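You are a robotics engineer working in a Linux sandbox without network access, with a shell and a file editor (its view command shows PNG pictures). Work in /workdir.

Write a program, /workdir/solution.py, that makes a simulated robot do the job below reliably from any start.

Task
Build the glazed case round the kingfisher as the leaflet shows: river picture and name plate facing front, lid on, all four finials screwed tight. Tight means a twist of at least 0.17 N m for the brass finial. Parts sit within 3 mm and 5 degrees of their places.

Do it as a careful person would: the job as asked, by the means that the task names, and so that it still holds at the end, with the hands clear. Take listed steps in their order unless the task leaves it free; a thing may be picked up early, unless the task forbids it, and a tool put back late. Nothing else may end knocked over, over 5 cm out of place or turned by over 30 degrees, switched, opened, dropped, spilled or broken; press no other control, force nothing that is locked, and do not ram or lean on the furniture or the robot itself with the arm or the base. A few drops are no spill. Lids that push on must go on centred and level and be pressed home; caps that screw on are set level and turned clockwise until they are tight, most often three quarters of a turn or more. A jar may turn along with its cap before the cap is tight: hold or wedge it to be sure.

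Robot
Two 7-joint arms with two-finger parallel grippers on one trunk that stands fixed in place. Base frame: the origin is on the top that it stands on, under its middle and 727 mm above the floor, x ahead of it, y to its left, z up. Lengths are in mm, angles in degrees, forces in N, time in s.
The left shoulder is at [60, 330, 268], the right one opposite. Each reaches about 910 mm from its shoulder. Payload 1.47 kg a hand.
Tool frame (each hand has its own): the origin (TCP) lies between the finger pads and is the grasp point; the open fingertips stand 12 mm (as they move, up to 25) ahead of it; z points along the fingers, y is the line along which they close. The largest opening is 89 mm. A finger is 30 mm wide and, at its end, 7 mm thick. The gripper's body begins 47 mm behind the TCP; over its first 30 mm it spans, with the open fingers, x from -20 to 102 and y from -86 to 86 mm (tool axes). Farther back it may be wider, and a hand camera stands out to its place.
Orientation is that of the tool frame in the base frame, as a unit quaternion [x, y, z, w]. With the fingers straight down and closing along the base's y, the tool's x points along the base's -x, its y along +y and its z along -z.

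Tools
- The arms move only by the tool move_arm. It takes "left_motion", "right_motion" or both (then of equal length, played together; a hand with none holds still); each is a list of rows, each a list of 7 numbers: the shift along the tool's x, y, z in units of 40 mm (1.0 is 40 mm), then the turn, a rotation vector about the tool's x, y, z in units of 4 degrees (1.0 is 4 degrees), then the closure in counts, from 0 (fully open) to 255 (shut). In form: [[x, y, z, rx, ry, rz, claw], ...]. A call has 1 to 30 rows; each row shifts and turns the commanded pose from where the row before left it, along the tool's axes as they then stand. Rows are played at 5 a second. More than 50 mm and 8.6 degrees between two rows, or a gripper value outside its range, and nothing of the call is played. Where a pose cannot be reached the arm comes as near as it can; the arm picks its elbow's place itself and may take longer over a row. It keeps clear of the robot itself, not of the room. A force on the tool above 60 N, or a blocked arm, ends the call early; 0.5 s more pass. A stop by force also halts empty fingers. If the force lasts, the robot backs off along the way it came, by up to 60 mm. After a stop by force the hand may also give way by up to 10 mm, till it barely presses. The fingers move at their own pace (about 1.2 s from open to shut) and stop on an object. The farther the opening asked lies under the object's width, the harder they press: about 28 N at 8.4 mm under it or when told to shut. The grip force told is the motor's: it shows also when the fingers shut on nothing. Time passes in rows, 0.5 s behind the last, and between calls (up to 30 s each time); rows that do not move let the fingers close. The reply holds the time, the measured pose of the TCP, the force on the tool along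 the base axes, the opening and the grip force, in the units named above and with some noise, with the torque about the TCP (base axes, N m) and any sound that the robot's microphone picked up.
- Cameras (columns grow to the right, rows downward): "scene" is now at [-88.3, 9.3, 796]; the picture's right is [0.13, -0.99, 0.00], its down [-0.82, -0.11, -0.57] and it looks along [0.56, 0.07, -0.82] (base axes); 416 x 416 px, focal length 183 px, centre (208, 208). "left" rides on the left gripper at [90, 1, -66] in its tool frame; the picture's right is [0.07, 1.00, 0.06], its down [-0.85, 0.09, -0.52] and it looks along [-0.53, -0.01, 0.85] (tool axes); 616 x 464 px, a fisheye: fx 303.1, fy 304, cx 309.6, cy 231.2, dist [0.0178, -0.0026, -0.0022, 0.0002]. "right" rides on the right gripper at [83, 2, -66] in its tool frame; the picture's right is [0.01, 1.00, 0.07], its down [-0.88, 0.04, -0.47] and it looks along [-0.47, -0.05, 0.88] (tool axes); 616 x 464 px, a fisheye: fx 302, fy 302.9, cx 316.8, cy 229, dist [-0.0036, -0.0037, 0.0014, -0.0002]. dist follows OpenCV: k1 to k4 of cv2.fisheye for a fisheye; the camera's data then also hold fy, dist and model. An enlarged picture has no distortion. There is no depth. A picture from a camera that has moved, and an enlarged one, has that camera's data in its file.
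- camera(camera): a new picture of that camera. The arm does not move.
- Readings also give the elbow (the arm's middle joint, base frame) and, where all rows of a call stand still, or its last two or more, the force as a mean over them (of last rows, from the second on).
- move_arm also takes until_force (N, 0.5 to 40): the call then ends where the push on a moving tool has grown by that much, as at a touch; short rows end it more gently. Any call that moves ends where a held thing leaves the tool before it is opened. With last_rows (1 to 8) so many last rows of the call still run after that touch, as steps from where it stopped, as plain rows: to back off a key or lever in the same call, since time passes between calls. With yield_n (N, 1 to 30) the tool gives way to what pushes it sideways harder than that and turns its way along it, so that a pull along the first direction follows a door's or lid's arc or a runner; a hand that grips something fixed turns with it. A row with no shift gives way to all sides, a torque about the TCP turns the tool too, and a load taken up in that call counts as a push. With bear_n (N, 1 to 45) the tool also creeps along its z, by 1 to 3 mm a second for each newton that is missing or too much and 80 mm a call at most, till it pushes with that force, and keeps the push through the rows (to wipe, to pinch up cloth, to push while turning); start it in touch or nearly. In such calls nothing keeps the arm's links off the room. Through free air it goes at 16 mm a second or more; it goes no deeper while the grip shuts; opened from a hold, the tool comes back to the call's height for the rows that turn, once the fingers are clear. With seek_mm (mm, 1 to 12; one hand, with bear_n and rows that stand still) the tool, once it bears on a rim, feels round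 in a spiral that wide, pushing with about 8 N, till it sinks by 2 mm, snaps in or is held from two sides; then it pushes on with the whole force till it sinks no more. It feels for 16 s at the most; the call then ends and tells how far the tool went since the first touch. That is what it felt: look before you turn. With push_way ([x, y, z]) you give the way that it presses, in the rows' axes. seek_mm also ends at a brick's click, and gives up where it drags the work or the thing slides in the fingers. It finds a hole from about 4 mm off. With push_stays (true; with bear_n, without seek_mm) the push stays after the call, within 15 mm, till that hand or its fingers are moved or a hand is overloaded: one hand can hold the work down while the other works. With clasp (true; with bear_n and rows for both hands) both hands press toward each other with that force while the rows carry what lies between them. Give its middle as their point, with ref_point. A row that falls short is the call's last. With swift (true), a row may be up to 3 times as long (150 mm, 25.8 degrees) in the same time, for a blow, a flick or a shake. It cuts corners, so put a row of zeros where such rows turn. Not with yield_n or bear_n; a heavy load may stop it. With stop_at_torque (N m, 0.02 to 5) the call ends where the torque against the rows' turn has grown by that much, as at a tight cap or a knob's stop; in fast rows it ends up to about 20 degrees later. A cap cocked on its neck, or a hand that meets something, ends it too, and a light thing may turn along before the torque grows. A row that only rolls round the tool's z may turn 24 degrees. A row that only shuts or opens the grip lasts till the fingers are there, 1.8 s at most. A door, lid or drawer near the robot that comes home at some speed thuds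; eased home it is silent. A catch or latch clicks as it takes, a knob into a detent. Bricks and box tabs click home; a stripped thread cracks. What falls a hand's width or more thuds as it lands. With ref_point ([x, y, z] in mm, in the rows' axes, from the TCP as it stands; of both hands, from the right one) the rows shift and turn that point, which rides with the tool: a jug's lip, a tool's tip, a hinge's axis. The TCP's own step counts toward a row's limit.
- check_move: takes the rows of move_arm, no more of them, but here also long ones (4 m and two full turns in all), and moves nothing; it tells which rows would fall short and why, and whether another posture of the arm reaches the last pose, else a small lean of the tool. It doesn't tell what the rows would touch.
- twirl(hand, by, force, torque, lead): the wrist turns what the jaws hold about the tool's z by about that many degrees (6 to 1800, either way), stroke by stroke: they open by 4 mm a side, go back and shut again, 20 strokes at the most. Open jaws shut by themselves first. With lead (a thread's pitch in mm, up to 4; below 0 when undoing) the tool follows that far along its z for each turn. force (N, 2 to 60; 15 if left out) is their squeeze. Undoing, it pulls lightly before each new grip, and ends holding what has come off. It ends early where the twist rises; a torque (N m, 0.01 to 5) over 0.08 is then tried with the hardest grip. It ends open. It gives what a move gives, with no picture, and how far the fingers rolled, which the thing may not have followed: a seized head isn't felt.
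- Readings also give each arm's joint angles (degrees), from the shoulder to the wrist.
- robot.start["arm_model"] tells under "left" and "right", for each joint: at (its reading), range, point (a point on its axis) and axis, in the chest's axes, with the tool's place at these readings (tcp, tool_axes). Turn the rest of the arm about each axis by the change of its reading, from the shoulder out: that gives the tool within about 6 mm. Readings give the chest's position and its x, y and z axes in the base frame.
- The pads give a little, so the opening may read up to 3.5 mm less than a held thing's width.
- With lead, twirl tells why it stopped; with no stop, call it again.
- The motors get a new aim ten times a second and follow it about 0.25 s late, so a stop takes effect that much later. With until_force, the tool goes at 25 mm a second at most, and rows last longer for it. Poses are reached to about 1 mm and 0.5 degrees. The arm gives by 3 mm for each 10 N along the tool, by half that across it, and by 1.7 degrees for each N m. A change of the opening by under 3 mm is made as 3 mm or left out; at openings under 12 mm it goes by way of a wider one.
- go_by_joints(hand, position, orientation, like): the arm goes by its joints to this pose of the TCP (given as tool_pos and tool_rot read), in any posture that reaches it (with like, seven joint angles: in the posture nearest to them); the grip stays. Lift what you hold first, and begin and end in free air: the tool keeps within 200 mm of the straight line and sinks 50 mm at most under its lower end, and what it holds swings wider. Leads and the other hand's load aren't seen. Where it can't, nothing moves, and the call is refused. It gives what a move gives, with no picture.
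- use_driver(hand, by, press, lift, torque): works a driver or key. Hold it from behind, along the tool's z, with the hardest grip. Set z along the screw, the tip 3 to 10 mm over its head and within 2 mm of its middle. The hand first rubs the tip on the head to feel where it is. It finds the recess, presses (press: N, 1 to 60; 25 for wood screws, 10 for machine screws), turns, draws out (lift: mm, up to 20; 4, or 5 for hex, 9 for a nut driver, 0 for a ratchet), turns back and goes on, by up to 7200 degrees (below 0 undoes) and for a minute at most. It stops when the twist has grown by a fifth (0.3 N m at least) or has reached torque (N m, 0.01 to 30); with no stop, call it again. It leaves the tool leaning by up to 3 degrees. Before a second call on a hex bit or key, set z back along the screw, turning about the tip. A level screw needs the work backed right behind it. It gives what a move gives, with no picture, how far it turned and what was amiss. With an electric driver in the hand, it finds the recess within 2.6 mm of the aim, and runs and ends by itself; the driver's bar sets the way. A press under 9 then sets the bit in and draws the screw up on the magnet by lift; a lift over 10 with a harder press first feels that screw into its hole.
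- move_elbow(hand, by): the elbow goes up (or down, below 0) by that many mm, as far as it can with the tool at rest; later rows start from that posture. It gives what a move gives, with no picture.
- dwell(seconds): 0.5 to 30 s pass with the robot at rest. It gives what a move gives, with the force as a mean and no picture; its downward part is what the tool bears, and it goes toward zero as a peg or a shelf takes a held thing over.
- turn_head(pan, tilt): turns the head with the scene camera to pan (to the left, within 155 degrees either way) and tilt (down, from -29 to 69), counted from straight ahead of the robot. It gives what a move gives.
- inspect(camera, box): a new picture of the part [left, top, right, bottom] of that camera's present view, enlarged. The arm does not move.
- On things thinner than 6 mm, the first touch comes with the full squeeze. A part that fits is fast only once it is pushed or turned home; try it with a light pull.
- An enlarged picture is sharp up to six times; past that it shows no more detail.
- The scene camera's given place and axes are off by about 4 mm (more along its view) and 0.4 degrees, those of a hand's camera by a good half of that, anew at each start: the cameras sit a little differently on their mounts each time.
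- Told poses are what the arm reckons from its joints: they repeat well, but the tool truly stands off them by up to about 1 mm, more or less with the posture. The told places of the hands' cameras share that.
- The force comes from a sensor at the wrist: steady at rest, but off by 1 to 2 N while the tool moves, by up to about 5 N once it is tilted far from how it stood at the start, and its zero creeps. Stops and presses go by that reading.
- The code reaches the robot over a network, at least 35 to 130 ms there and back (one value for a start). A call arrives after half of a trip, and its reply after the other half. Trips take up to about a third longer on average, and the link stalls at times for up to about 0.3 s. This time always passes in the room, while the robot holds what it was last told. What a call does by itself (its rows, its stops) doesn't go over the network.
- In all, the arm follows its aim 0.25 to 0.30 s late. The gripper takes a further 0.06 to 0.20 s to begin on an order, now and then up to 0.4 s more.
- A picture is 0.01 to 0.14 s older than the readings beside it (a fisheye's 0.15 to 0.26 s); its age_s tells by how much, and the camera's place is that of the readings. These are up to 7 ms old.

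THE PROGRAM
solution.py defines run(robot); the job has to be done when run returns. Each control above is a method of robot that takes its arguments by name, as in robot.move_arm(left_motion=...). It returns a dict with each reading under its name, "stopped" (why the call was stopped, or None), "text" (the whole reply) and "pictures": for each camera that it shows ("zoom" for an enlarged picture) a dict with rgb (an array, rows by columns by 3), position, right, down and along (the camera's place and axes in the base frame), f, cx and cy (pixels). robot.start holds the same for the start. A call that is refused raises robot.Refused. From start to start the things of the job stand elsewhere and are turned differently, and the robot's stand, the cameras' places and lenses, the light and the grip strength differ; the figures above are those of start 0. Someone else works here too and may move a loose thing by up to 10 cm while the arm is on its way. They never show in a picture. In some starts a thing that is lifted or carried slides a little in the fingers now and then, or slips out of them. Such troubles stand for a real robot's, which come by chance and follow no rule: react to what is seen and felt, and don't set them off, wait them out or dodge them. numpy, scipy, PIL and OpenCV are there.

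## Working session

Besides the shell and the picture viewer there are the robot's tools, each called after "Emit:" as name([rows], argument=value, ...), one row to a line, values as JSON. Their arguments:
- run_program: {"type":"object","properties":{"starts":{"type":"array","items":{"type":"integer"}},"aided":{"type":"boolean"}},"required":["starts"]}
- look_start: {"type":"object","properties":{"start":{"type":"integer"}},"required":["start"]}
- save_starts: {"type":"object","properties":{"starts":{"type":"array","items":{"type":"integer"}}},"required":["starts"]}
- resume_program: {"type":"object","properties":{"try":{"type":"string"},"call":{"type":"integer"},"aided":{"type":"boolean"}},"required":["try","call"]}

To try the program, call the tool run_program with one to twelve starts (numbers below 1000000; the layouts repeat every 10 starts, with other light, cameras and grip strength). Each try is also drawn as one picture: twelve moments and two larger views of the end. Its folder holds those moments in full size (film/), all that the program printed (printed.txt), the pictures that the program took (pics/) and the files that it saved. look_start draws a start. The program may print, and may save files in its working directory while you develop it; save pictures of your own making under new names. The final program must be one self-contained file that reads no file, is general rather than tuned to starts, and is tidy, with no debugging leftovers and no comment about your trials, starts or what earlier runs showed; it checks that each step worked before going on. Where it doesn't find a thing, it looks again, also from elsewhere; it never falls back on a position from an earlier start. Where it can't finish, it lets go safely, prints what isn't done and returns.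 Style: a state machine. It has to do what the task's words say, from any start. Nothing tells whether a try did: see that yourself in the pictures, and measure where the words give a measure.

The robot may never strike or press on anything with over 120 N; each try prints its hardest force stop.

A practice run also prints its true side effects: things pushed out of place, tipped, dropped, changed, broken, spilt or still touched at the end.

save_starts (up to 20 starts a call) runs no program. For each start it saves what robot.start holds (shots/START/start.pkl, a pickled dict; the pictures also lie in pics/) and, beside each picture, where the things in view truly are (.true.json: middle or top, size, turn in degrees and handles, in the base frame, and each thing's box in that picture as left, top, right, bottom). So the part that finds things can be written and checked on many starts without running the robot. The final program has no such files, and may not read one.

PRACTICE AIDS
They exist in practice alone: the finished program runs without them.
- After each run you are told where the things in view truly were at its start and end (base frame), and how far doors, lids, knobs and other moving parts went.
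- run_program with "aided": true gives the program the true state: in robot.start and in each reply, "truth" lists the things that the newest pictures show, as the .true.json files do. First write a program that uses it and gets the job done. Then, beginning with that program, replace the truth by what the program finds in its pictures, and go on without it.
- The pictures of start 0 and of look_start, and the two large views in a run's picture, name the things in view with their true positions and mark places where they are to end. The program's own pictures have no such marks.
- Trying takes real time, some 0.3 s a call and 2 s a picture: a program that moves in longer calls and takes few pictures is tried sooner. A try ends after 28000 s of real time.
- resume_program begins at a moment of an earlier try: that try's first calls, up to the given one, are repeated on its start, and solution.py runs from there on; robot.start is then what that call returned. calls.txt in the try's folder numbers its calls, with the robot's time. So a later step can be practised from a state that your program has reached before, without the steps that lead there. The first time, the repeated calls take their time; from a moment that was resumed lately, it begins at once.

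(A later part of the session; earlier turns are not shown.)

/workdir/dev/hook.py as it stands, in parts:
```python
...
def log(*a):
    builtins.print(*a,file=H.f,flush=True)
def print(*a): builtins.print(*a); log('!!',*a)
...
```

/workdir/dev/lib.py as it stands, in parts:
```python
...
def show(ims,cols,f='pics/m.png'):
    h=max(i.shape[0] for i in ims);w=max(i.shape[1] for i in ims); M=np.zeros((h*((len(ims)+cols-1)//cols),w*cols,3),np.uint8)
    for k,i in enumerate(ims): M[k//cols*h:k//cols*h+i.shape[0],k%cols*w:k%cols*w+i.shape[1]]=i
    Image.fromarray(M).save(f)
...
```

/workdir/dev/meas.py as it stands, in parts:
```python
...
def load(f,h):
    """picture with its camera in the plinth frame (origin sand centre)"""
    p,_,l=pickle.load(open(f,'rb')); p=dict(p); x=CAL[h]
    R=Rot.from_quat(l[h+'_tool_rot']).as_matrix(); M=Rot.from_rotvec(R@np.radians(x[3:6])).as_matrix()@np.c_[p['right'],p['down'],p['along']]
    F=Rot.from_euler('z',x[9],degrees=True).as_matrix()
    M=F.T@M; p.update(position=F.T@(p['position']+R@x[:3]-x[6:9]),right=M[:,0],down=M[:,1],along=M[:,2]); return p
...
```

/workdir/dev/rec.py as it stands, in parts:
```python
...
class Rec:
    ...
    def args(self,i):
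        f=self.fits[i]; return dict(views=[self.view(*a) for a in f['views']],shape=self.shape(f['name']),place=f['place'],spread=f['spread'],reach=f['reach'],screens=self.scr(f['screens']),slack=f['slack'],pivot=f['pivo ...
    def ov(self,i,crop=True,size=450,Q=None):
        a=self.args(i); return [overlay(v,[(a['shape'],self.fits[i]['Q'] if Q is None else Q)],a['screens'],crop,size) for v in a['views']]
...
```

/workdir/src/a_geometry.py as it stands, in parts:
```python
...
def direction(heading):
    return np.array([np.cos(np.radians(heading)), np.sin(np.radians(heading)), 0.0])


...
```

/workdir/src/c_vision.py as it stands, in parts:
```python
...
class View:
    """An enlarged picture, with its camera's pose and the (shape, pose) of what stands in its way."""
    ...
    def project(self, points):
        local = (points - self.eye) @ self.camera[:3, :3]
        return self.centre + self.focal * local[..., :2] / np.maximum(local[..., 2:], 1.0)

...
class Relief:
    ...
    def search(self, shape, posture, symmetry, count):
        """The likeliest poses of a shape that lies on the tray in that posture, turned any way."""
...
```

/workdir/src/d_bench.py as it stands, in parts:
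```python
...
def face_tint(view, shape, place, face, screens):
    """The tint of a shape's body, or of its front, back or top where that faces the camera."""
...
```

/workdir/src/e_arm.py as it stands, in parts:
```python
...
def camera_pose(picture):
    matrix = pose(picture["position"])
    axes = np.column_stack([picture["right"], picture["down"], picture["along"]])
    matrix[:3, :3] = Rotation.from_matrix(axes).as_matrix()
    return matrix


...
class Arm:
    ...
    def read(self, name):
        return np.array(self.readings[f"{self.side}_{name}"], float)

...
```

View /workdir/runs/018_start42/film.png

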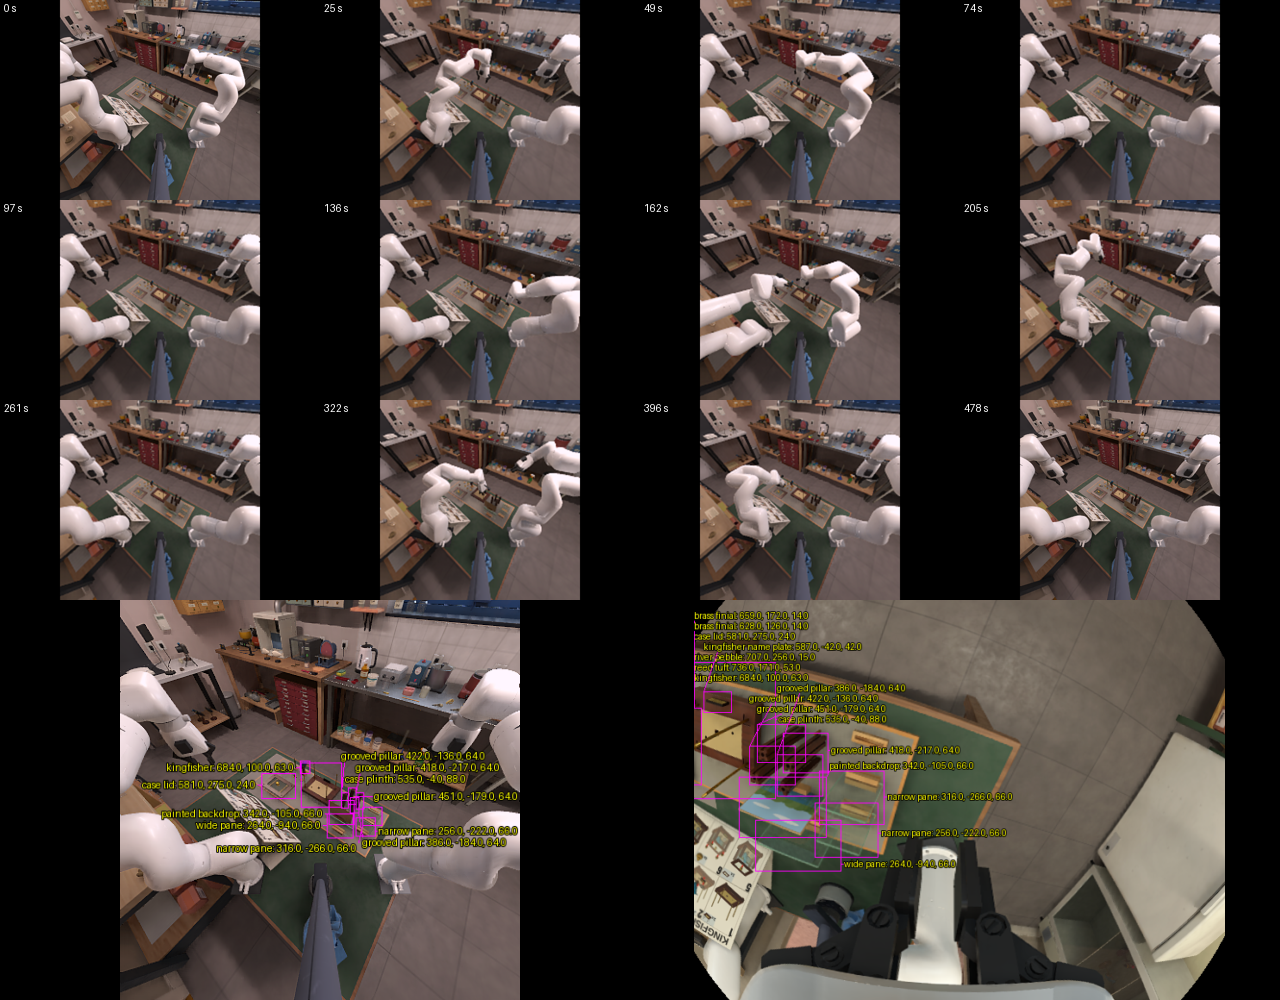

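```bash
cd /workdir && awk '/APPROACH pebble/{p=1} p' runs/018_start42/log.txt | grep -v plinth | cut -c1-200 | grep -v "^   \[" | head -120
```

```text
APPROACH pebble #118 t 176 real 252
    #120 l move P [ 19.6 152.  342.3] F [-2.3 -0.4  0.4] w 45.6  
  fit14 pebble v[33] q 0.90 [-0.9  0.8 -0. ] [ 0.  0. -0.]
    #124 l move P [327.3 -65.2  74.2] F [-0.7  0.1 -0.6] w 45.6  
  fit15 pebble v[34] q 0.94 [-0.5 -0.8 -0.1] [-0.  0.  0.]
    #127 l move P [326.2 -64.6  72.1] F [-0.4  0.2 -0.7] w 45.6  
PICK pebble #127 t 195 real 270
    #128 l move P [327.1 -64.6  43.4] F [-0.4  0.3 -0.4] w 45.6 6 
    #129 l move P [325.6 -65.   42.8] F [-0.3  0.  -0.5] w 45.6  
    #130 l move P [325.3 -65.4  43.5] F [-0.5  0.3 -0.3] w 33.6  
    #131 l move P [324.9 -64.9  66.2] F [-0.7  0.  -0.9] w 33.6  
CARRY pebble #131 t 200 real 279
    #132 l move P [324.1 -63.6 217.8] F [-0.6  0.3 -0.6] w 0.0  heard: thud | stopped in row 6 (left hand): the held thing left the tool; the commanded pose is now the measured one
!! carry: the part slipped out of the fingers
RECOVER pebble #132 t 202 real 283
    #133 l move P [324.7 -63.9 238.3] F [-0.5  0.  -0.7] w 0.0  
WAKE  #133 t 203 real 286
    #134 l move P [322.9 -61.8 318.1] F [-0.6  0.3 -0.2] w 0.0  
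SURVEY  #135 t 207 real 290
CHOOSE  #161 t 245 real 352
  plan left pebble lean 12 room 20.0 16.9 [-39.1 -11.2  35.4]
APPROACH pebble #161 t 245 real 356
    #162 l move P [286.1 384.6 375.9] F [ 0.3  0.1 -0.4] w 44.7  
  fit16 pebble v[43] q 0.66 [-1.1  0.  -0. ] [ 0. -0. -0.]
    #166 l move P [272.8  35.3  73.3] F [-0.6  0.2 -0.2] w 44.7  
  fit17 pebble v[44] q 0.69 [ 0.3 -1.  -0.1] [ 0. -0.  0.]
    #169 l move P [272.   34.7  73.1] F [-0.6  0.1 -0.1] w 44.7  
PICK pebble #169 t 270 real 384
    #170 l move P [272.4  34.2  41.7] F [-0.4  0.1 -0.2] w 44.7 6 
    #171 l move P [272.5  34.3  41.9] F [-0.3  0.2 -0.3] w 32.1  
    #172 l move P [272.4  34.4  66.2] F [-0.6  0.2 -0.7] w 32.1  
CARRY pebble #172 t 275 real 391
    #173 l move P [272.3  34.4 289.3] F [-0.6  0.6 -1. ] w 32.1  
ALIGN pebble #175 t 282 real 400
  fit21 pebble v[45, 46, 47] q 0.48 [-4.2 -0.2  6. ] [ 0.2 -2.4  0. ]
    #181 l move P [-42.2 -11.   96.7] F [ 0.   0.5 -0.3] w 32.1  
  fit25 pebble v[48, 49, 50] q 0.61 [-1.  -0.2  1.5] [ 0.2 -0.3  0. ]
    #186 l move P [-42.1 -10.7  86. ] F [ 0.3  0.3 -0.3] w 32.1  
INSERT pebble #186 t 290 real 415
    #187 l move P [-42.2 -10.5  84.5] F [ 0.2  0.2 -0.1] w 32.1  
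    #188 l move P [-42.2 -10.5  84.7] F [ 0.3  0.2 -0.1] w 32.1  
    #189 l move P [-43.1 -11.2  84.6] F [ 0.2  0.2 -0.2] w 32.1  
    #190 l move P [-43.  -11.2  84.7] F [ 0.3  0.3 -0.1] w 32.1  
    #191 l move P [-42.2 -10.6  84.4] F [ 0.2  0.  -0.1] w 32.1  
    #192 l move P [-41.9 -11.1  77.3] F [0.6 0.2 0.9] w 32.1 4 stopped in row 6 (left hand): touch
    #193 l move P [-41.3 -10.3  84.8] F [ 0.5 -0.1 -0.2] w 32.1  
    #194 l move P [-43.5 -10.5  84.7] F [ 0.3  0.1 -0.7] w 32.1  
    #195 l move P [-43.3 -10.6  84.9] F [ 0.3  0.1 -0.5] w 32.1  
    #196 l move P [-43.1 -11.   77.3] F [0.1 0.2 0.4] w 32.1 4 stopped in row 6 (left hand): touch
    #197 l move P [-43.3 -10.6  84.9] F [ 0.3  0.1 -0.7] w 32.1  
    #198 l move P [-41.  -10.2  84.6] F [ 0.4 -0.2 -0.4] w 32.1  
    #199 l move P [-41.3 -12.1  84.7] F [ 0.1  0.2 -0.3] w 32.1  
    #200 l move P [-42.3 -10.4  84.5] F [ 0.4  0.  -0.3] w 32.1  
    #201 l move P [-40.9 -10.8  85.1] F [ 0.4  0.1 -0.3] w 32.1  
    #202 l move P [-40.9 -10.8  85. ] F [ 0.4  0.  -0.5] w 32.1  
    #203 l move P [-41.2 -10.9  77.2] F [ 0.4 -0.2  0.6] w 32.1 4 stopped in row 7 (left hand): touch
    #204 l move P [-41.1 -10.4  85.4] F [ 0.3 -0.2 -0.4] w 32.1  
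    #205 l move P [-41.9  -9.5  85.2] F [ 0.4 -0.2 -0.5] w 32.1  
    #206 l move P [-41.7  -9.5  85.3] F [ 0.4 -0.3 -0.5] w 32.1  
    #207 l move P [-43.5  -9.6  84.8] F [ 0.5 -0.1 -0.4] w 32.1  
    #208 l move P [-41.7  -9.6  85. ] F [ 0.4 -0.1 -0.3] w 32.1  
    #209 l move P [-42.7 -10.2  84.9] F [ 0.2  0.  -0.3] w 32.1  
    #210 l move P [-42.9 -10.3  77.6] F [ 0.5 -0.3  0.4] w 32.1 4 stopped in row 6 (left hand): touch
    #211 l move P [-42.7 -10.1  84.5] F [ 0.3  0.2 -0.6] w 32.1  
    #212 l move P [-41.3 -11.8  85.3] F [ 0.2  0.3 -0.5] w 32.1  
    #213 l move P [-42.5 -12.2  85.2] F [ 0.4  0.  -0.4] w 32.1  
    #214 l move P [-42.8 -12.1  77.5] F [0.7 0.1 0.4] w 32.1 4 stopped in row 7 (left hand): touch
    #215 l move P [-43.  -12.2  85.4] F [ 0.2  0.  -0.4] w 32.1  
    #216 l move P [-43.4  -9.8  84.8] F [ 0.2  0.  -0.5] w 32.1  
    #217 l move P [-44.3 -12.   85. ] F [ 0.2  0.2 -0.4] w 32.1  
    #218 l move P [-44.  -10.3  84.8] F [ 0.3  0.1 -0.6] w 32.1  
    #219 l move P [-45.2 -11.2  84.7] F [ 0.2  0.1 -0.5] w 32.1  
    #220 l move P [-44.  -10.4  84.4] F [ 0.3  0.2 -0.4] w 32.1  
    #221 l move P [-43.9 -11.1  77.5] F [0.5 0.1 0.7] w 32.1 4 stopped in row 6 (left hand): touch
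    #222 l move P [-44.5 -10.2  85.3] F [ 0.5  0.  -0.5] w 32.1  
    #223 l move P [-39.2 -10.2  85.3] F [ 0.  -0.1 -0.3] w 32.1  
    #224 l move P [-40.3 -11.1  85.2] F [ 0.3 -0.1 -0.3] w 32.1  
    #225 l move P [-40.3 -11.   85.2] F [ 0.2 -0.1 -0.3] w 32.1  
    #226 l move P [-41.5 -10.7  85.1] F [ 0.2  0.1 -0.6] w 32.1  
    #227 l move P [-40.1 -10.9  85. ] F [ 0.3  0.  -0.5] w 32.1  
    #228 l move P [-40.  -11.5  77.8] F [0.8 0.2 0.7] w 32.1 4 stopped in row 6 (left hand): touch
    #229 l move P [-40.1 -10.7  84.9] F [ 0.5  0.  -0.6] w 32.1  
!! insert: the pebble does not find its way in
RECOVER pebble #229 t 334 real 485
    #230 l move P [-40.2 -10.2 104.8] F [ 0.4 -0.2 -0.6] w 32.1  
CARRY pebble #230 t 336 real 487
    #231 l move P [-40.  -10.2 290. ] F [ 0.3 -0.1 -0.1] w 32.1  
ALIGN pebble #235 t 345 real 498
  fit29 pebble v[51, 52, 53] q 0.47 [-1.8 -0.3  3.4] [ 0.2 -2.9  0. ]
    #241 l move P [-42.1 -10.6 102.9] F [0.4 0.4 0.2] w 31.5  
  fit33 pebble v[54, 55, 56] q 0.68 [ 1.3  0.4 -0.4] [-0.3 -0.2 -0. ]
    #246 l move P [-42.2 -10.7  87.9] F [ 0.4 -0.2 -0.1] w 31.5  
INSERT pebble #246 t 353 real 513
    #247 l move P [-42.2 -10.7  87.8] F [ 0.3 -0.1  0.1] w 31.5  
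    #248 l move P [-41.7 -11.5  77.6] F [0.4 0.1 0.5] w 31.5 4 stopped in row 7 (left hand): touch
    #249 l move P [-41.6 -12.   77.6] F [-0.4  1.5  7.7] w 31.5 8 
    #250 l move P [-41.6 -12.1  77.6] F [-0.3  1.3  7.6] w 31.5 16 
!! insert: the pebble sticks 3 mm over its seat
RECOVER pebble #250 t 358 real 522
    #251 l move P [-41.5 -10.6  92. ] F [ 0.5  0.2 -0.2] w 31.5  
CARRY pebble #251 t 359 real 526
    #252 l move P [-41.7 -10.5 289.7] F [ 0.1 -0.1 -0.2] w 31.5  
ALIGN pebble #255 t 367 real 537
  fit37 pebble v[57, 58, 59] q 0.55 [ 0.8  0.4 -1. ] [-0.8 -0.3 -0. ]
    #261 l move P [-41.  -10.5 100. ] F [ 0.2 -0.1  0. ] w 31.5  
  fit41 pebble v[60, 61, 62] q 0.61 [-0.4 -0.2  1. ] [ 0.4 -0.2  0. ]
    #266 l move P [-41.2 -10.4  88.3] F [ 0.5 -0.2 -0.3] w 31.5  
INSERT pebble #266 t 375 real 552
    #267 l move P [-41.2 -10.1  86.5] F [ 0.5 -0.1  0. ] w 31.5  
    #268 l move P [-42.  -10.7  87.7] F [ 0.3 -0.1  0. ] w 31.5  
    #269 l move P [-40.5 -10.5  87.5] F [ 0.4  0.2 -0.2] w 31.5  
    #270 l move P [-42.5 -10.4  87. ] F [ 0.2 -0.1  0.1] w 31.5  
    #271 l move P [-41.1 -10.8  87. ] F [ 0.2  0.  -0.1] w 31.5  
    #272 l move P [-41.2 -11.   77.8] F [0.8 0.1 0.7] w 31.5 4 stopped in row 7 (left hand): touch
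    #273 l move P [-41.4 -11.   77.8] F [0.6 0.1 0.7] w 31.5 8 stopped in row 1 (left hand): touch
    #274 l move P [-40.9 -12.   77.7] F [-2.3  2.8 10. ] w 31.5 16 
!! insert: the arm fell short
RECOVER pebble #274 t 383 real 566
    #275 l move P [-40.6 -10.9  91.7] F [ 0.3  0.1 -0.2] w 31.5  
!! recover: the arm fell short
```

```bash
cd /workdir && cat > dev/sum.py <<'E'
import sys,re,glob
for name in sys.argv[1:]:
  for f in sorted(glob.glob(f'/workdir/runs/{name}*/log.txt')):
    print('==',f.split('/')[-2]); out=[];st=''
    for l in open(f):
        m=re.match(r'([A-Z_]+) ',l)
        if m: st=m[1]; n=0
        if l.startswith('  plan'): m=re.match(r'  plan (.)\w+ (.*) lean (\d+) room (\d+)\S* (\d+)',l); out.append('%s %s%s r%s/%s'%(m[2][:6],m[1],m[3],m[4],m[5]))
        m=re.match(r'  fit\d+ (.*) v\[.*\] q (\S+) \[(.*)\] \[(.*)\]',l)
        if m and m[1]!='plinth' and out:
            d=[float(x) for x in (m[3]+' '+m[4]).split()]
            out[-1]+=' %s%s'%(st[:2].lower(),m[2][1:])+(str([round(x,1) for x in d]).replace(' ','') if max(map(abs,d))>2 else '')
        if st=='INSERT' and re.search(r'w \S+ 4 ',l): n+=1
        if l.startswith('  height'): out[-1]+=' n%d h%s'%(n,l.split()[1])
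        if l.startswith('!!') and out: out[-1]+=' '+l.strip()[:60]
    print('\n'.join(out))
E
python dev/sum.py 018_start40 018_start41 018_start49; cat > dev/t.py <<'E'
exec(open('dev/rec.py').read())
R=Rec('018_start42')
for c,t in R.truth:
    if 'peb' in t['name'] or 'leaf' in t['name']: print(c,{k:v for k,v in t.items() if k not in('box','camera')})
E
python dev/t.py | cut -c1-220 | head -12; ls runs/018_start42/film
```

```text
== 018_start40
name p r12 r12/18 ap.96 ap.93 al.81 al.87 n1 h0.6 ve.90
pebble l12 r14/17 ap.83 ap.89 al.79 al.80 n1 h-0.1 ve.78
reed t l24 r20/11 ap.91 ap.92 al.71 al.74 n1 h-0.2 ve.79
kingfi l0 r20/19 ap.79 ap.75 al.64[-0.8,-0.6,-0.9,1.1,1.4,-2.2] al.71 n1 h-0.5 ve.68
pillar l0 r11/13 ap.90 ap.90 al.83 al.81 n1 h-0.6 ve.73
pillar l0 r16/13 ap.86 ap.86 al.80 al.81 n1 h-0.1 ve.78
pillar r0 r10/13 ap.89 ap.89 al.87 al.86 n1 h-0.2 ve.83
pillar r0 r20/13 ap.90 ap.85 al.87 al.86 n1 h-0.6 ve.85
backdr r0 r20/16 ap.91[-2.2,-0.2,0.0,-0.1,-0.2,0.2] ap.96 al.54 al.60 n1 h-0.4 ve.85
wide p r0 r17/16 ap.88[-4.0,-1.8,0.1,-0.1,-0.1,0.2] ap.95 al.72[5.1,-0.4,0.3,0.3,-0.2,0.2] al.66 n1 h-0.5 ve.79
narrow l0 r20/20 ap.96 ap.95 al.62 al.63 n1 h-0.5 ve.69
narrow r0 r20/20 ap.60 !! approach: the narrow pane is not where it was
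narrow r0 r20/20 ap.96 ap.86 al.80[-2.4,-0.3,1.3,-0.1,0.0,-0.7] al.78 n1 h-0.5 ve.88
lid l0 r20/20 ap.95 ap.94 al.80 al.81[-0.2,0.5,3.3,0.1,0.1,-0.3] n3 h0.4 ve.78
finial l0 r20/15 ap.93 ap.83 al.58 al.52 n1 h5.7 ve.63
finial l0 r18/15 ap.93 ap.75 al.56 al.52 n1 h5.8 ve.63
finial l0 r20/15 ap.92 ap.80 al.54[-2.5,-0.2,-0.0,-0.1,0.9,0.0] al.52 n1 h5.9 ve.63
finial l0 r20/15 ap.95 ap.75 al.53 al.55 n1 h6.2 ve.61 !! The case is built and all four finials are tight. !! sim 1036 real 1600
== 018_start41
name p r36 r20/7 ap.94 ap.97 al.84[1.7,0.1,-0.8,0.1,-6.9,-0.1] al.83 n1 h-0.4 ve.93
pebble l12 r13/18 ap.91 ap.93 al.82 al.83 n1 h-0.7 ve.83
reed t l24 r19/12 ap.93 ap.94 al.79 al.76 n1 h-0.3 ve.81
kingfi l0 r20/20 ap.80 ap.76 al.63[1.4,-0.0,-1.0,-0.1,-1.7,-3.0] al.65[-1.0,0.3,-0.2,0.0,1.4,-2.2] n1 h0.2 ve.70
pillar r0 r17/13 ap.90 ap.89 al.83 al.84 n1 h-0.6 ve.82
pillar r0 r20/13 ap.88 ap.86 al.86 al.85 n1 h-0.4 ve.85
pillar r0 r17/13 ap.89 ap.87 al.85 al.85 n1 h-0.6 ve.85
pillar r0 r20/13 ap.87 ap.88 al.82 al.83 n1 h-1.1 ve.82
backdr r0 r20/16 ap.95 ap.95 al.58 al.58 n1 h-0.4 ve.80
wide p r0 r17/18 ap.89[-3.4,-0.1,0.1,-0.4,-0.2,0.1] ap.92 al.74[2.1,-0.6,1.2,0.2,0.2,0.3] al.68 n1 h-0.7 ve.91
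narrow r12 r20/18 ap.96 ap.89 al.70 al.70 n1 h-0.7 ve.94
narrow r24 r20/14 ap.93[-0.9,2.3,0.0,-1.3,-0.6,0.2] ap.82 al.72 al.71 n1 h-0.5 ve.76
lid l0 r20/20 ap.97 ap.95 al.72 al.79 n1 h0.3 ve.74
finial l0 r20/15 ap.92 ap.80 al.52 al.57 n3 h6.5 ve.67
finial l0 r20/15 ap.94 ap.81 al.59 al.62 n1 h6.7 ve.65
finial l0 r12/15 ap.93 ap.76 al.53 al.56 n1 h6.5 ve.63
finial l12 r18/15 ap.90 ap.80 al.57[-1.0,-0.1,0.0,0.1,2.1,-0.0] al.58 n1 h6.7 ve.58 !! The case is built and all four finials are tight. !! sim 971 real 1518
== 018_start49
name p r0 r15/6 ap.97 ap.96 al.75 al.83 n1 h-0.5 ve.82
pebble l12 r19/16 ap.90 ap.78 al.77 al.76 n1 h-0.4 ve.79
reed t l24 r20/11 ap.93 ap.92 al.75 al.78 n1 h-0.1 ve.82
kingfi l0 r20/20 ap.82 ap.79 al.66 al.67 n1 h-0.2 ve.67
pillar l0 r18/13 ap.90 ap.86 al.81 al.80 n1 h-0.7 ve.74
pillar l0 r20/13 ap.91 ap.89 al.78 al.77 n1 h0.0 ve.82
pillar r12 r20/14 ap.91 ap.86 al.85 al.86 n1 h-0.6 ve.84
pillar r0 r20/13 ap.89 ap.89 al.85 al.85 n1 h-0.7 ve.85
backdr r12 r20/17 ap.96 ap.95 al.59 al.55[-0.2,0.2,3.0,0.2,0.2,-0.0] n1 h-0.8 ve.83
wide p l0 r20/16 ap.95 ap.93 al.72 al.70 n1 h-0.5 ve.94
narrow l0 r20/20 ap.84 ap.93 al.64 al.66 n1 h-0.6 ve.80
narrow r0 r20/20 ap.88 ap.88 al.84[-3.7,-0.1,1.0,-0.2,0.7,0.3] al.84 n1 h-0.8 ve.89
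lid l0 r20/20 ap.96 ap.96 al.70 al.72 n1 h0.5 ve.76
finial l0 r20/15 ap.93 ap.80 al.59 al.56 n3 h5.9 ve.54
finial l0 r20/15 ap.95 ap.80 al.49[-2.6,0.3,1.0,0.2,-1.4,0.0] al.56 n3 h5.3 ve.62
finial l0 r20/15 ap.92 ap.27 !! approach: the finial is not where it was
finial l0 r12/15 ap.93 ap.80 al.55 al.41 n1 h5.5 ve.65
finial l12 r11/15 ap.90 ap.80 al.49 al.54 n1 h5.6 ve.64 !! The case is built and all four finials are tight. !! sim 1064 real 1640
1 {'name': 'river pebble', 'centre': [775.0, 224.0, 20.0], 'size': [34.0, 34.0, 28.0], 'yaw': 2.0, 'tilt': 0, 'foot_top_z': [6.0, 34.0]}
130 {'name': 'river pebble', 'centre': [775.0, 223.0, 20.0], 'size': [34.0, 34.0, 28.0], 'yaw': 2.0, 'tilt': 0, 'foot_top_z': [6.0, 34.0]}
131 {'name': 'river pebble', 'centre': [775.0, 223.0, 43.0], 'size': [34.0, 34.0, 28.0], 'yaw': 2.0, 'tilt': 0, 'foot_top_z': [29.0, 57.0]}
132 {'name': 'river pebble', 'centre': [661.0, 249.0, 17.0], 'size': [34.0, 34.0, 28.0], 'yaw': 104.0, 'tilt': 138, 'foot_top_z': [-10.0, 43.0]}
133 {'name': 'river pebble', 'centre': [662.0, 242.0, 17.0], 'size': [34.0, 34.0, 28.0], 'yaw': 46.0, 'tilt': 138, 'foot_top_z': [-10.0, 43.0]}
171 {'name': 'river pebble', 'centre': [662.0, 242.0, 16.0], 'size': [34.0, 34.0, 28.0], 'yaw': 46.0, 'tilt': 137, 'foot_top_z': [-10.0, 43.0]}
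172 {'name': 'river pebble', 'centre': [662.0, 241.0, 41.0], 'size': [34.0, 34.0, 28.0], 'yaw': 46.0, 'tilt': 137, 'foot_top_z': [14.0, 67.0]}
173 {'name': 'river pebble', 'centre': [662.0, 241.0, 263.0], 'size': [34.0, 34.0, 28.0], 'yaw': 46.0, 'tilt': 137, 'foot_top_z': [237.0, 290.0]}
174 {'name': 'river pebble', 'centre': [515.0, -36.0, 265.0], 'size': [34.0, 34.0, 28.0], 'yaw': -64.0, 'tilt': 137, 'foot_top_z': [238.0, 291.0]}
175 {'name': 'river pebble', 'centre': [515.0, -36.0, 264.0], 'size': [34.0, 34.0, 28.0], 'yaw': -65.0, 'tilt': 138, 'foot_top_z': [238.0, 291.0]}
181 {'name': 'river pebble', 'centre': [513.0, -39.0, 71.0], 'size': [34.0, 34.0, 28.0], 'yaw': -65.0, 'tilt': 140, 'foot_top_z': [45.0, 97.0]}
186 {'name': 'river pebble', 'centre': [513.0, -39.0, 60.0], 'size': [34.0, 34.0, 28.0], 'yaw': -66.0, 'tilt': 140, 'foot_top_z': [34.0, 86.0]}
00_0s.png
01_25s.png
02_49s.png
03_74s.png
04_97s.png
05_136s.png
06_162s.png
07_205s.png
08_261s.png
09_322s.png
10_396s.png
11_478s.png
```

```bash
cd /workdir && cat > dev/t.py <<'E'
exec(open('dev/rec.py').read())
ims=[]
R=Rec('018_start40'); i=[i for i,f in enumerate(R.fits) if f['name']=='narrow pane' and f['state']=='approach' and f['q']<.7][0]; ims+=R.ov(i,False,400)
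a=R.args(i); print(face_tint(a['views'][0],a['shape'],R.fits[i]['Q'],'top',a['screens']),R.fits[i]['place'][:3,3],R.fits[i]['Q'][:3,3])
print([(c,t['centre'],t['tilt']) for c,t in R.truth if t['name']=='narrow pane' and t['centre'][2]<70])
R=Rec('018_start49'); i=[i for i,f in enumerate(R.fits) if f['name']=='finial' and f['q']<.3][0]; ims+=R.ov(i-1,False,400)+R.ov(i,False,400)
print(R.fits[i-1]['Q'][:3,3],R.fits[i]['Q'][:3,3],[(c,t['centre']) for c,t in R.truth if 'finial' in t['name'] and t['centre'][2]<16])
i=[i for i,f in enumerate(R.fits) if f['name']=='finial' and f['state']=='align'][1]; o=R.ov(i,True,400); ims+=[o[0],o[2]]
ims.append(np.array(Image.open('runs/018_start42/film/11_478s.png').convert('RGB').crop((40,190,200,350)).resize((400,400),Image.LANCZOS)))
show(ims,3)
E
python dev/t.py
```

```text
[ 0.03 -0.16] [ 327.65 -246.47    5.45] [ 328.18 -246.      5.45]
[(1, [263.0, -206.0, 66.0], 3), (1, [326.0, -246.0, 66.0], 3), (151, [326.0, -245.0, 66.0], 3), (232, [263.0, -205.0, 66.0], 3), (233, [325.0, -245.0, 66.0], 3), (254, [262.0, -205.0, 66.0], 3), (271, [325.0, -245.0, 66.0], 4), (272, [262.0, -205.0, 66.0], 4), (468, [262.0, -205.0, 66.0], 5), (468, [325.0, -245.0, 66.0], 5), (561, [324.0, -245.0, 66.0], 5)]
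[572.81 336.97   0.95] [572.   336.86   0.95] [(1, [578.0, 266.0, 13.0]), (1, [573.0, 337.0, 13.0]), (712, [614.0, 391.0, 13.0]), (713, [626.0, 407.0, 13.0])]
```

View /workdir/pics/m.png

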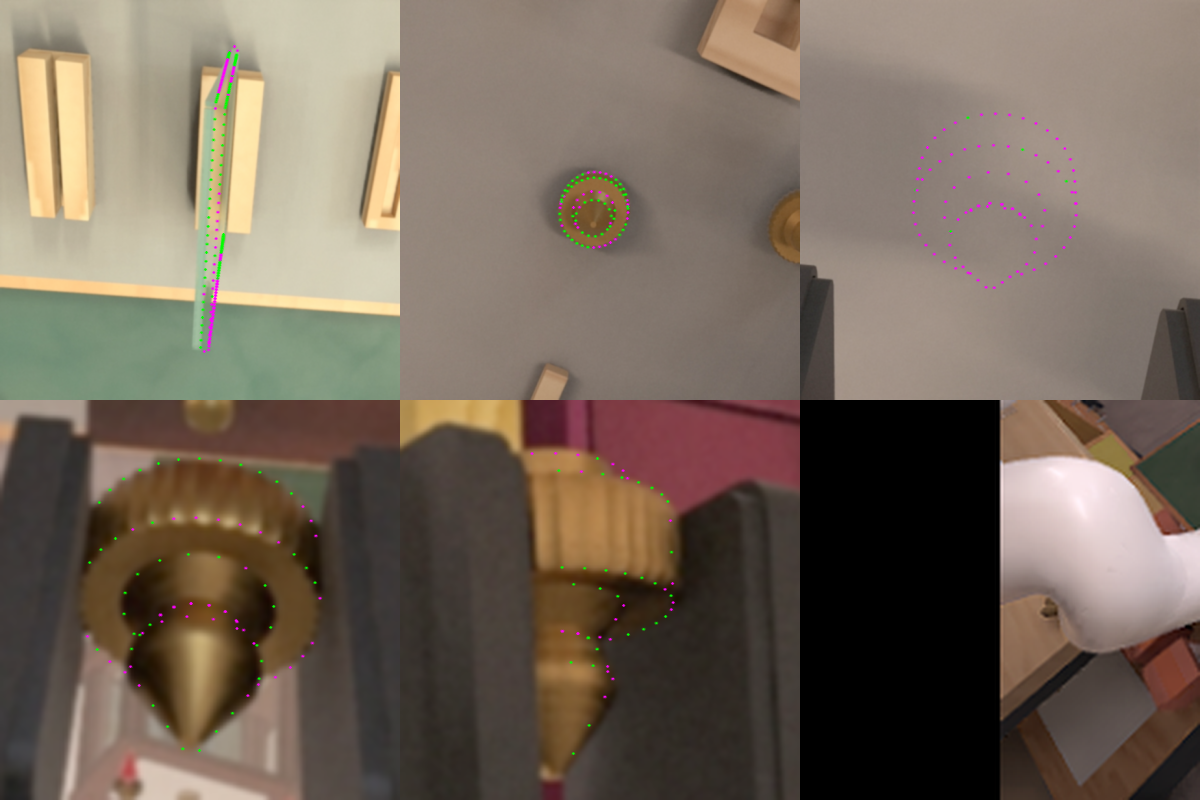

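```bash
cd /workdir && cat > dev/t.py <<'E'
exec(open('dev/rec.py').read())
ims=[]
for f in ('00_0s','03_74s','06_162s','08_261s','10_396s','11_478s'):
    I=Image.open(f'runs/018_start42/film/{f}.png').convert('RGB'); w,h=I.size
    x=(w-h)//2; ims.append(np.array(I.crop((x+int(.08*h),int(.4*h),x+int(.5*h),int(.82*h))).resize((400,400),Image.LANCZOS)))
print(I.size); show(ims,3)
E
python dev/t.py
```

```text
(640, 400)
```

View /workdir/pics/m.png

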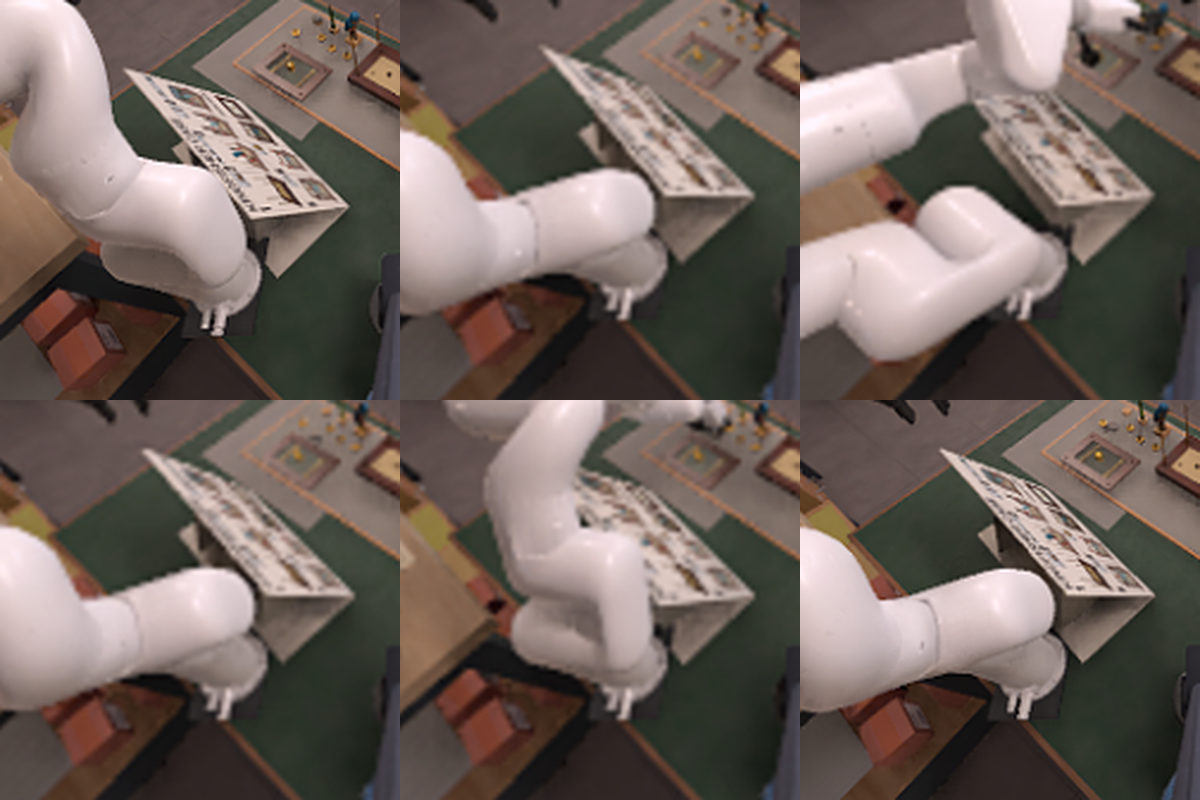

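```bash
cd /workdir && cat > dev/t.py <<'E'
exec(open('dev/rec.py').read())
ims=[]
S=[(n,Rec(n).start) for n in('018_start42','012_start32','018_start40','018_start49')]+[(n,pickle.load(open(f'shots/{n}/start.pkl','rb'))) for n in(2,12,0,10,9,19,8,5)]
for n,s in S:
    p=s['pictures']['scene']; C=camera_pose(p)
    print(n,s['left_joint angles'],s['left_tool_pos'])
    im=cv2.resize(np.asarray(p['rgb'])[130:330,20:220],(400,400),interpolation=cv2.INTER_CUBIC)
    v=View(p,C)
    for z,r,c in((0,63,(255,0,0)),(240,120,(0,0,255))):
        for q in v.project(np.array([(60,330,z)+r*direction(a) for a in range(0,360,10)])): cv2.circle(im,tuple(((q-(20,130))*2).astype(int).tolist()),1,c,-1)
    ims.append(im)
show(ims,4)
E
python dev/t.py
```

```text
018_start42 [7.7, 11.5, -48.9, 86.3, 8.6, 86.2, 138.9] [482.0, 626.7, 355.2]
012_start32 [11.6, -20.6, -39.7, 119.7, -13.4, 76.8, 156.9] [387.9, 559.9, 304.6]
018_start40 [-28.8, 7.4, -11.4, 97.4, 1.6, 75.4, 139.5] [458.6, 657.1, 293.1]
018_start49 [68.6, -37.2, -39.5, 125.4, -22.7, 85.3, -142.7] [393.2, 244.1, 322.5]
2 [8.7, -19.8, -37.7, 121.3, -12.4, 74.7, 155.9] [388.5, 560.4, 294.9]
12 [10.4, 10.8, -50.2, 95.2, 8.4, 77.9, 138.9] [482.9, 626.3, 306.4]
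0 [-29.8, 8.0, -10.3, 102.6, 1.5, 69.5, 139.5] [458.8, 657.8, 256.7]
10 [40.8, -16.1, -4.0, 120.9, -1.1, 75.2, -142.7] [379.7, 95.8, 304.4]
9 [92.3, -43.1, -56.3, 127.6, -34.8, 81.6, -129.4] [413.8, 206.6, 267.9]
19 [51.8, -36.0, -18.3, 125.9, -10.7, 88.7, -142.9] [335.2, 202.2, 356.1]
8 [-39.1, -14.7, 2.6, 109.5, 0.6, 85.2, 143.4] [383.9, 565.4, 365.8]
5 [-45.2, 7.7, 2.6, 101.6, -0.4, 70.7, 137.5] [438.8, 680.3, 264.5]
```

View /workdir/pics/m.png

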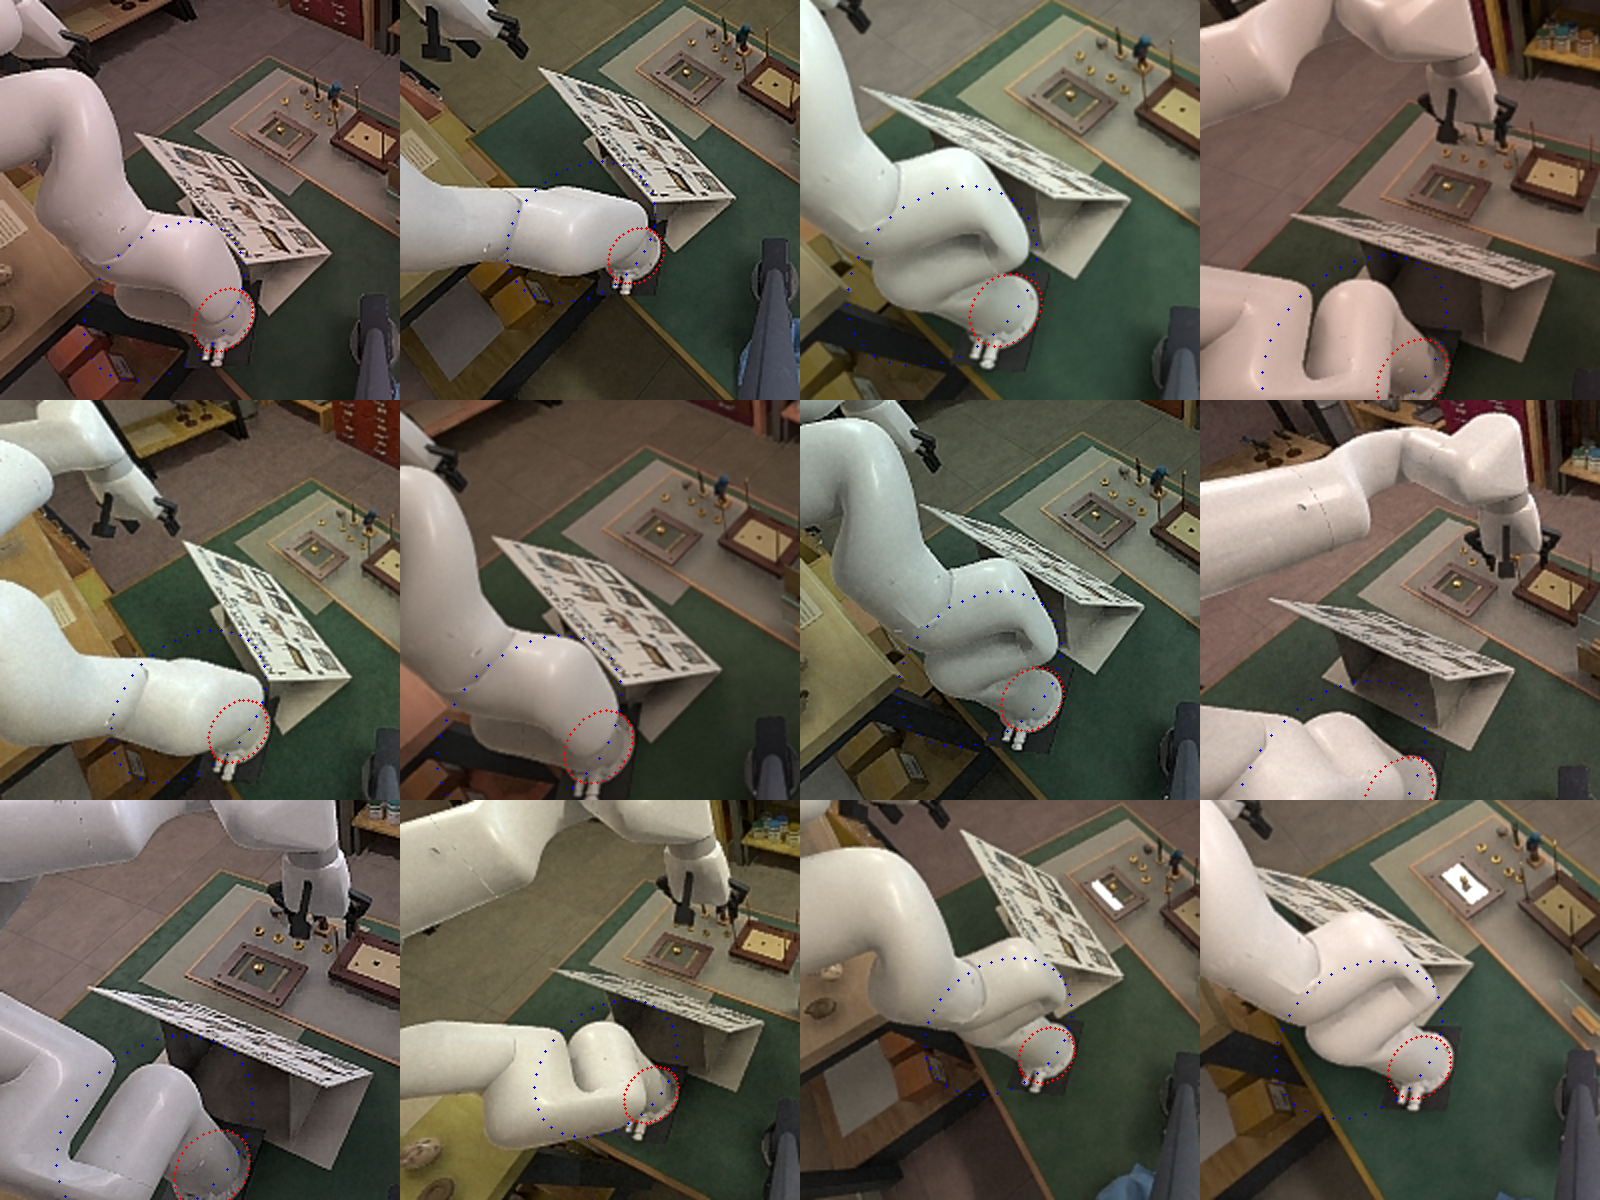

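```bash
cd /workdir && awk '/ALIGN lid/{p=1} /VERIFY lid/{p=0} p' runs/018_start40/log.txt | cut -c1-110; awk '/PICK finial/{p=1} /VERIFY finial/{exit} p' runs/018_start49/log.txt | cut -c1-110
```

```text
ALIGN lid #609 t 759 real 1143
  fit171 plinth v[165, 166, 167] q 0.64 [0.2 0.1 0.4] [ 0.1 -0.1  0. ]
  fit172 plinth v[165] q 0.77 [-0.  -0.1  0.1] [ 0.1 -0.   0. ]
  fit173 plinth v[166, 167] q 0.64 [-1.  -0.2  0.9] [ 0.1 -0.1 -0. ]
  fit174 lid v[165, 166, 167] q 0.80 [ 0.3 -0.2 -0.2] [ 0.1  0.  -0.1]
    #615 l move P [ -0.4   0.  227.7] F [ 0.5  0.7 -0.4] w 22.4  
  fit175 plinth v[168, 169, 170] q 0.67 [-0.4 -0.1  0.4] [ 0.1 -0.1 -0. ]
  fit176 plinth v[168] q 0.74 [ 0.1 -0.1 -0.2] [ 0.2 -0.   0. ]
  fit177 plinth v[169, 170] q 0.74 [-0.9 -0.1  1. ] [ 0.  -0.1  0. ]
  fit178 lid v[168, 169, 170] q 0.81 [-0.2  0.5  3.3] [ 0.1  0.1 -0.3]
    #620 l move P [ -0.    0.2 219.3] F [ 0.4  0.9 -0.2] w 22.4  
INSERT lid #620 t 767 real 1156
    #621 l move P [  0.5  -0.4 217.3] F [ 0.6  0.9 -0.3] w 22.4  
    #622 l move P [  0.5  -0.4 217.6] F [ 0.5  0.9 -0.4] w 22.4  
    #623 l move P [ -0.5   0.8 218.1] F [ 0.5  0.9 -0.4] w 22.4  
    #624 l move P [  0.4  -0.2 217.8] F [ 0.5  0.9 -0.3] w 22.4  
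    #625 l move P [  0.8  -0.7 213.3] F [ 0.5  0.9 -0.2] w 22.4 4 stopped in row 5 (left hand): touch
    #626 l move P [  0.7  -0.4 218.7] F [ 0.6  0.7 -0.4] w 22.4  
    #627 l move P [  0.2  -1.8 218.9] F [ 0.6  0.8 -0.4] w 22.4  
    #628 l move P [  0.6  -0.4 218.3] F [ 0.5  0.9 -0.3] w 22.4  
    #629 l move P [ -0.3  -1.1 219.4] F [ 0.4  0.8 -0.4] w 22.4  
    #630 l move P [  0.   -1.1 218.9] F [ 0.5  0.8 -0.5] w 22.4  
    #631 l move P [  0.4  -1.  214.5] F [ 0.3  0.9 -0.4] w 22.4 4 stopped in row 4 (left hand): touch
    #632 l move P [  0.6  -1.  218.3] F [ 0.5  0.9 -0.3] w 22.4  
    #633 l move P [  0.7   0.4 217.6] F [ 0.6  0.9 -0.4] w 22.4  
    #634 l move P [  0.1   1.3 217.5] F [ 0.5  0.8 -0.3] w 22.4  
    #635 l move P [  0.2   1.2 218. ] F [ 0.6  0.8 -0.3] w 22.4  
    #636 l move P [  0.2   1.2 217.9] F [ 0.6  0.7 -0.3] w 22.4  
    #637 l move P [  0.7   0.4 218.2] F [ 0.5  0.9 -0.2] w 22.4  
    #638 l move P [  0.3   0.2 200.5] F [ 0.4  0.9 -0.2] w 22.4 4 
    #639 l move P [  0.6  -0.4 198.2] F [0.3 1.  3.7] w 22.4 8 
  height 0.4
RELEASE lid #639 t 784 real 1183
    #640 l move P [  0.6  -0.3 198.1] F [0.4 0.9 1.1] w 34.6  
    #641 l move P [  0.2   0.6 215.6] F [0.6 1.  0.9] w 34.6  
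    #642 l move P [  0.5   0.6 290.3] F [0.6 0.8 0.8] w 34.6  
PICK finial #609 t 778 real 1196
    #610 l move P [331.6   9.9  27.5] F [-0.1  0.   0. ] w 34.3 6 
    #611 l move P [331.5  10.   27.4] F [-0.5 -0.2  0.1] w 22.8  
    #612 l move P [331.6  10.1  52.5] F [-0.1  0.2 -0.5] w 22.8  
CARRY finial #612 t 783 real 1205
    #613 l move P [330.7  10.6 288.9] F [-1.   0.  -0.6] w 22.8  
ALIGN finial #616 t 791 real 1217
  fit184 plinth v[167, 168, 169] q 0.56 [-1.2 -0.  -1.1] [-0. -0.  0.]
  fit185 plinth v[167] q 0.80 [ 1.6  0.2 -0.5] [-0.1  0.   0. ]
  fit186 plinth v[168, 169] q 0.64 [ 0.  -0.1 -1.3] [-0. -0. -0.]
  fit187 finial v[167, 168, 169] q 0.59 [ 0.3  1.7 -0.1] [ 0.1 -1.6  0. ]
    #622 l move P [ 80.9  49.2 217.5] F [-0.4 -0.2 -0.4] w 22.8  
  fit188 plinth v[170, 171, 172] q 0.56 [ 0.   0.2 -1.2] [ 0.  -0.  -0.2]
  fit189 plinth v[170] q 0.58 [ 1.6  0.  -0.5] [-0.   0.   0.1]
  fit190 plinth v[171, 172] q 0.65 [ 0.  -0.2 -1.4] [ 0.1 -0.   0. ]
  fit191 finial v[170, 171, 172] q 0.56 [-0.  -0.2  0.1] [0. 0. 0.]
    #627 l move P [ 80.5  49.2 203.5] F [-0.2  0.1 -0.3] w 22.8  
INSERT finial #627 t 798 real 1229
    #628 l move P [ 80.5  49.3 203.4] F [-0.3  0.1 -0.4] w 22.8  
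    #629 l move P [ 80.5  49.3 203.2] F [-0.3  0.1 -0.2] w 22.8  
    #630 l move P [ 80.5  48.2 203. ] F [-0.3  0.  -0.4] w 22.8  
    #631 l move P [ 80.3  49.5 203. ] F [-0.3  0.  -0.5] w 22.8  
    #632 l move P [ 79.8  48.  203.2] F [-0.1 -0.1 -0.3] w 22.8  
    #633 l move P [ 79.5  48.4 200.5] F [-0.3  0.1  0.2] w 22.8 4 stopped in row 4 (left hand): touch
    #634 l move P [ 79.6  48.4 203.4] F [-0.2 -0.2 -0.4] w 22.8  
    #635 l move P [ 80.6  48.4 202.9] F [-0.2 -0.1 -0.4] w 22.8  
    #636 l move P [ 80.   47.2 202.8] F [-0.2 -0.1 -0.6] w 22.8  
    #637 l move P [ 80.8  48.7 203.7] F [-0.4 -0.1 -0.5] w 22.8  
    #638 l move P [ 79.9  47.5 203.4] F [-0.5  0.2 -0.3] w 22.8  
    #639 l move P [ 80.   47.6 203.4] F [-0.5  0.1 -0.6] w 22.8  
    #640 l move P [ 80.5  48.7 199.7] F [-1.1 -0.1  0.2] w 22.8 4 stopped in row 4 (left hand): touch
    #641 l move P [ 80.8  47.7 203.9] F [-0.4 -0.1 -0.5] w 22.8  
    #642 l move P [ 80.1  49.6 203.6] F [-0.3 -0.2 -0.4] w 22.8  
    #643 l move P [ 79.9  50.8 203.7] F [-0.3 -0.2 -0.3] w 22.8  
    #644 l move P [ 81.5  49.9 203.3] F [-0.3 -0.2 -0.4] w 22.8  
    #645 l move P [ 79.6  49.4 203.9] F [-0.1 -0.1 -0.4] w 22.8  
    #646 l move P [ 80.7  49.7 203.7] F [-0.2  0.  -0.4] w 22.8  
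    #647 l move P [ 80.3  49.8 195.7] F [-0.6 -0.3  0.4] w 22.8 4 stopped in row 5 (left hand): touch
  height 5.9
SCREW finial #647 t 816 real 1264
RELEASE finial #647 t 816 real 1264
    #648 l move P [ 80.3  49.8 195.6] F [-0.5  0.1  0.2] w 35.3  
    #649 l move P [ 80.3  50.3 216. ] F [-0.2 -0.2 -0.1] w 35.3  
    #650 l move P [ 80.4  50.2 290.3] F [-0.3 -0.1  0.1] w 35.3  
```

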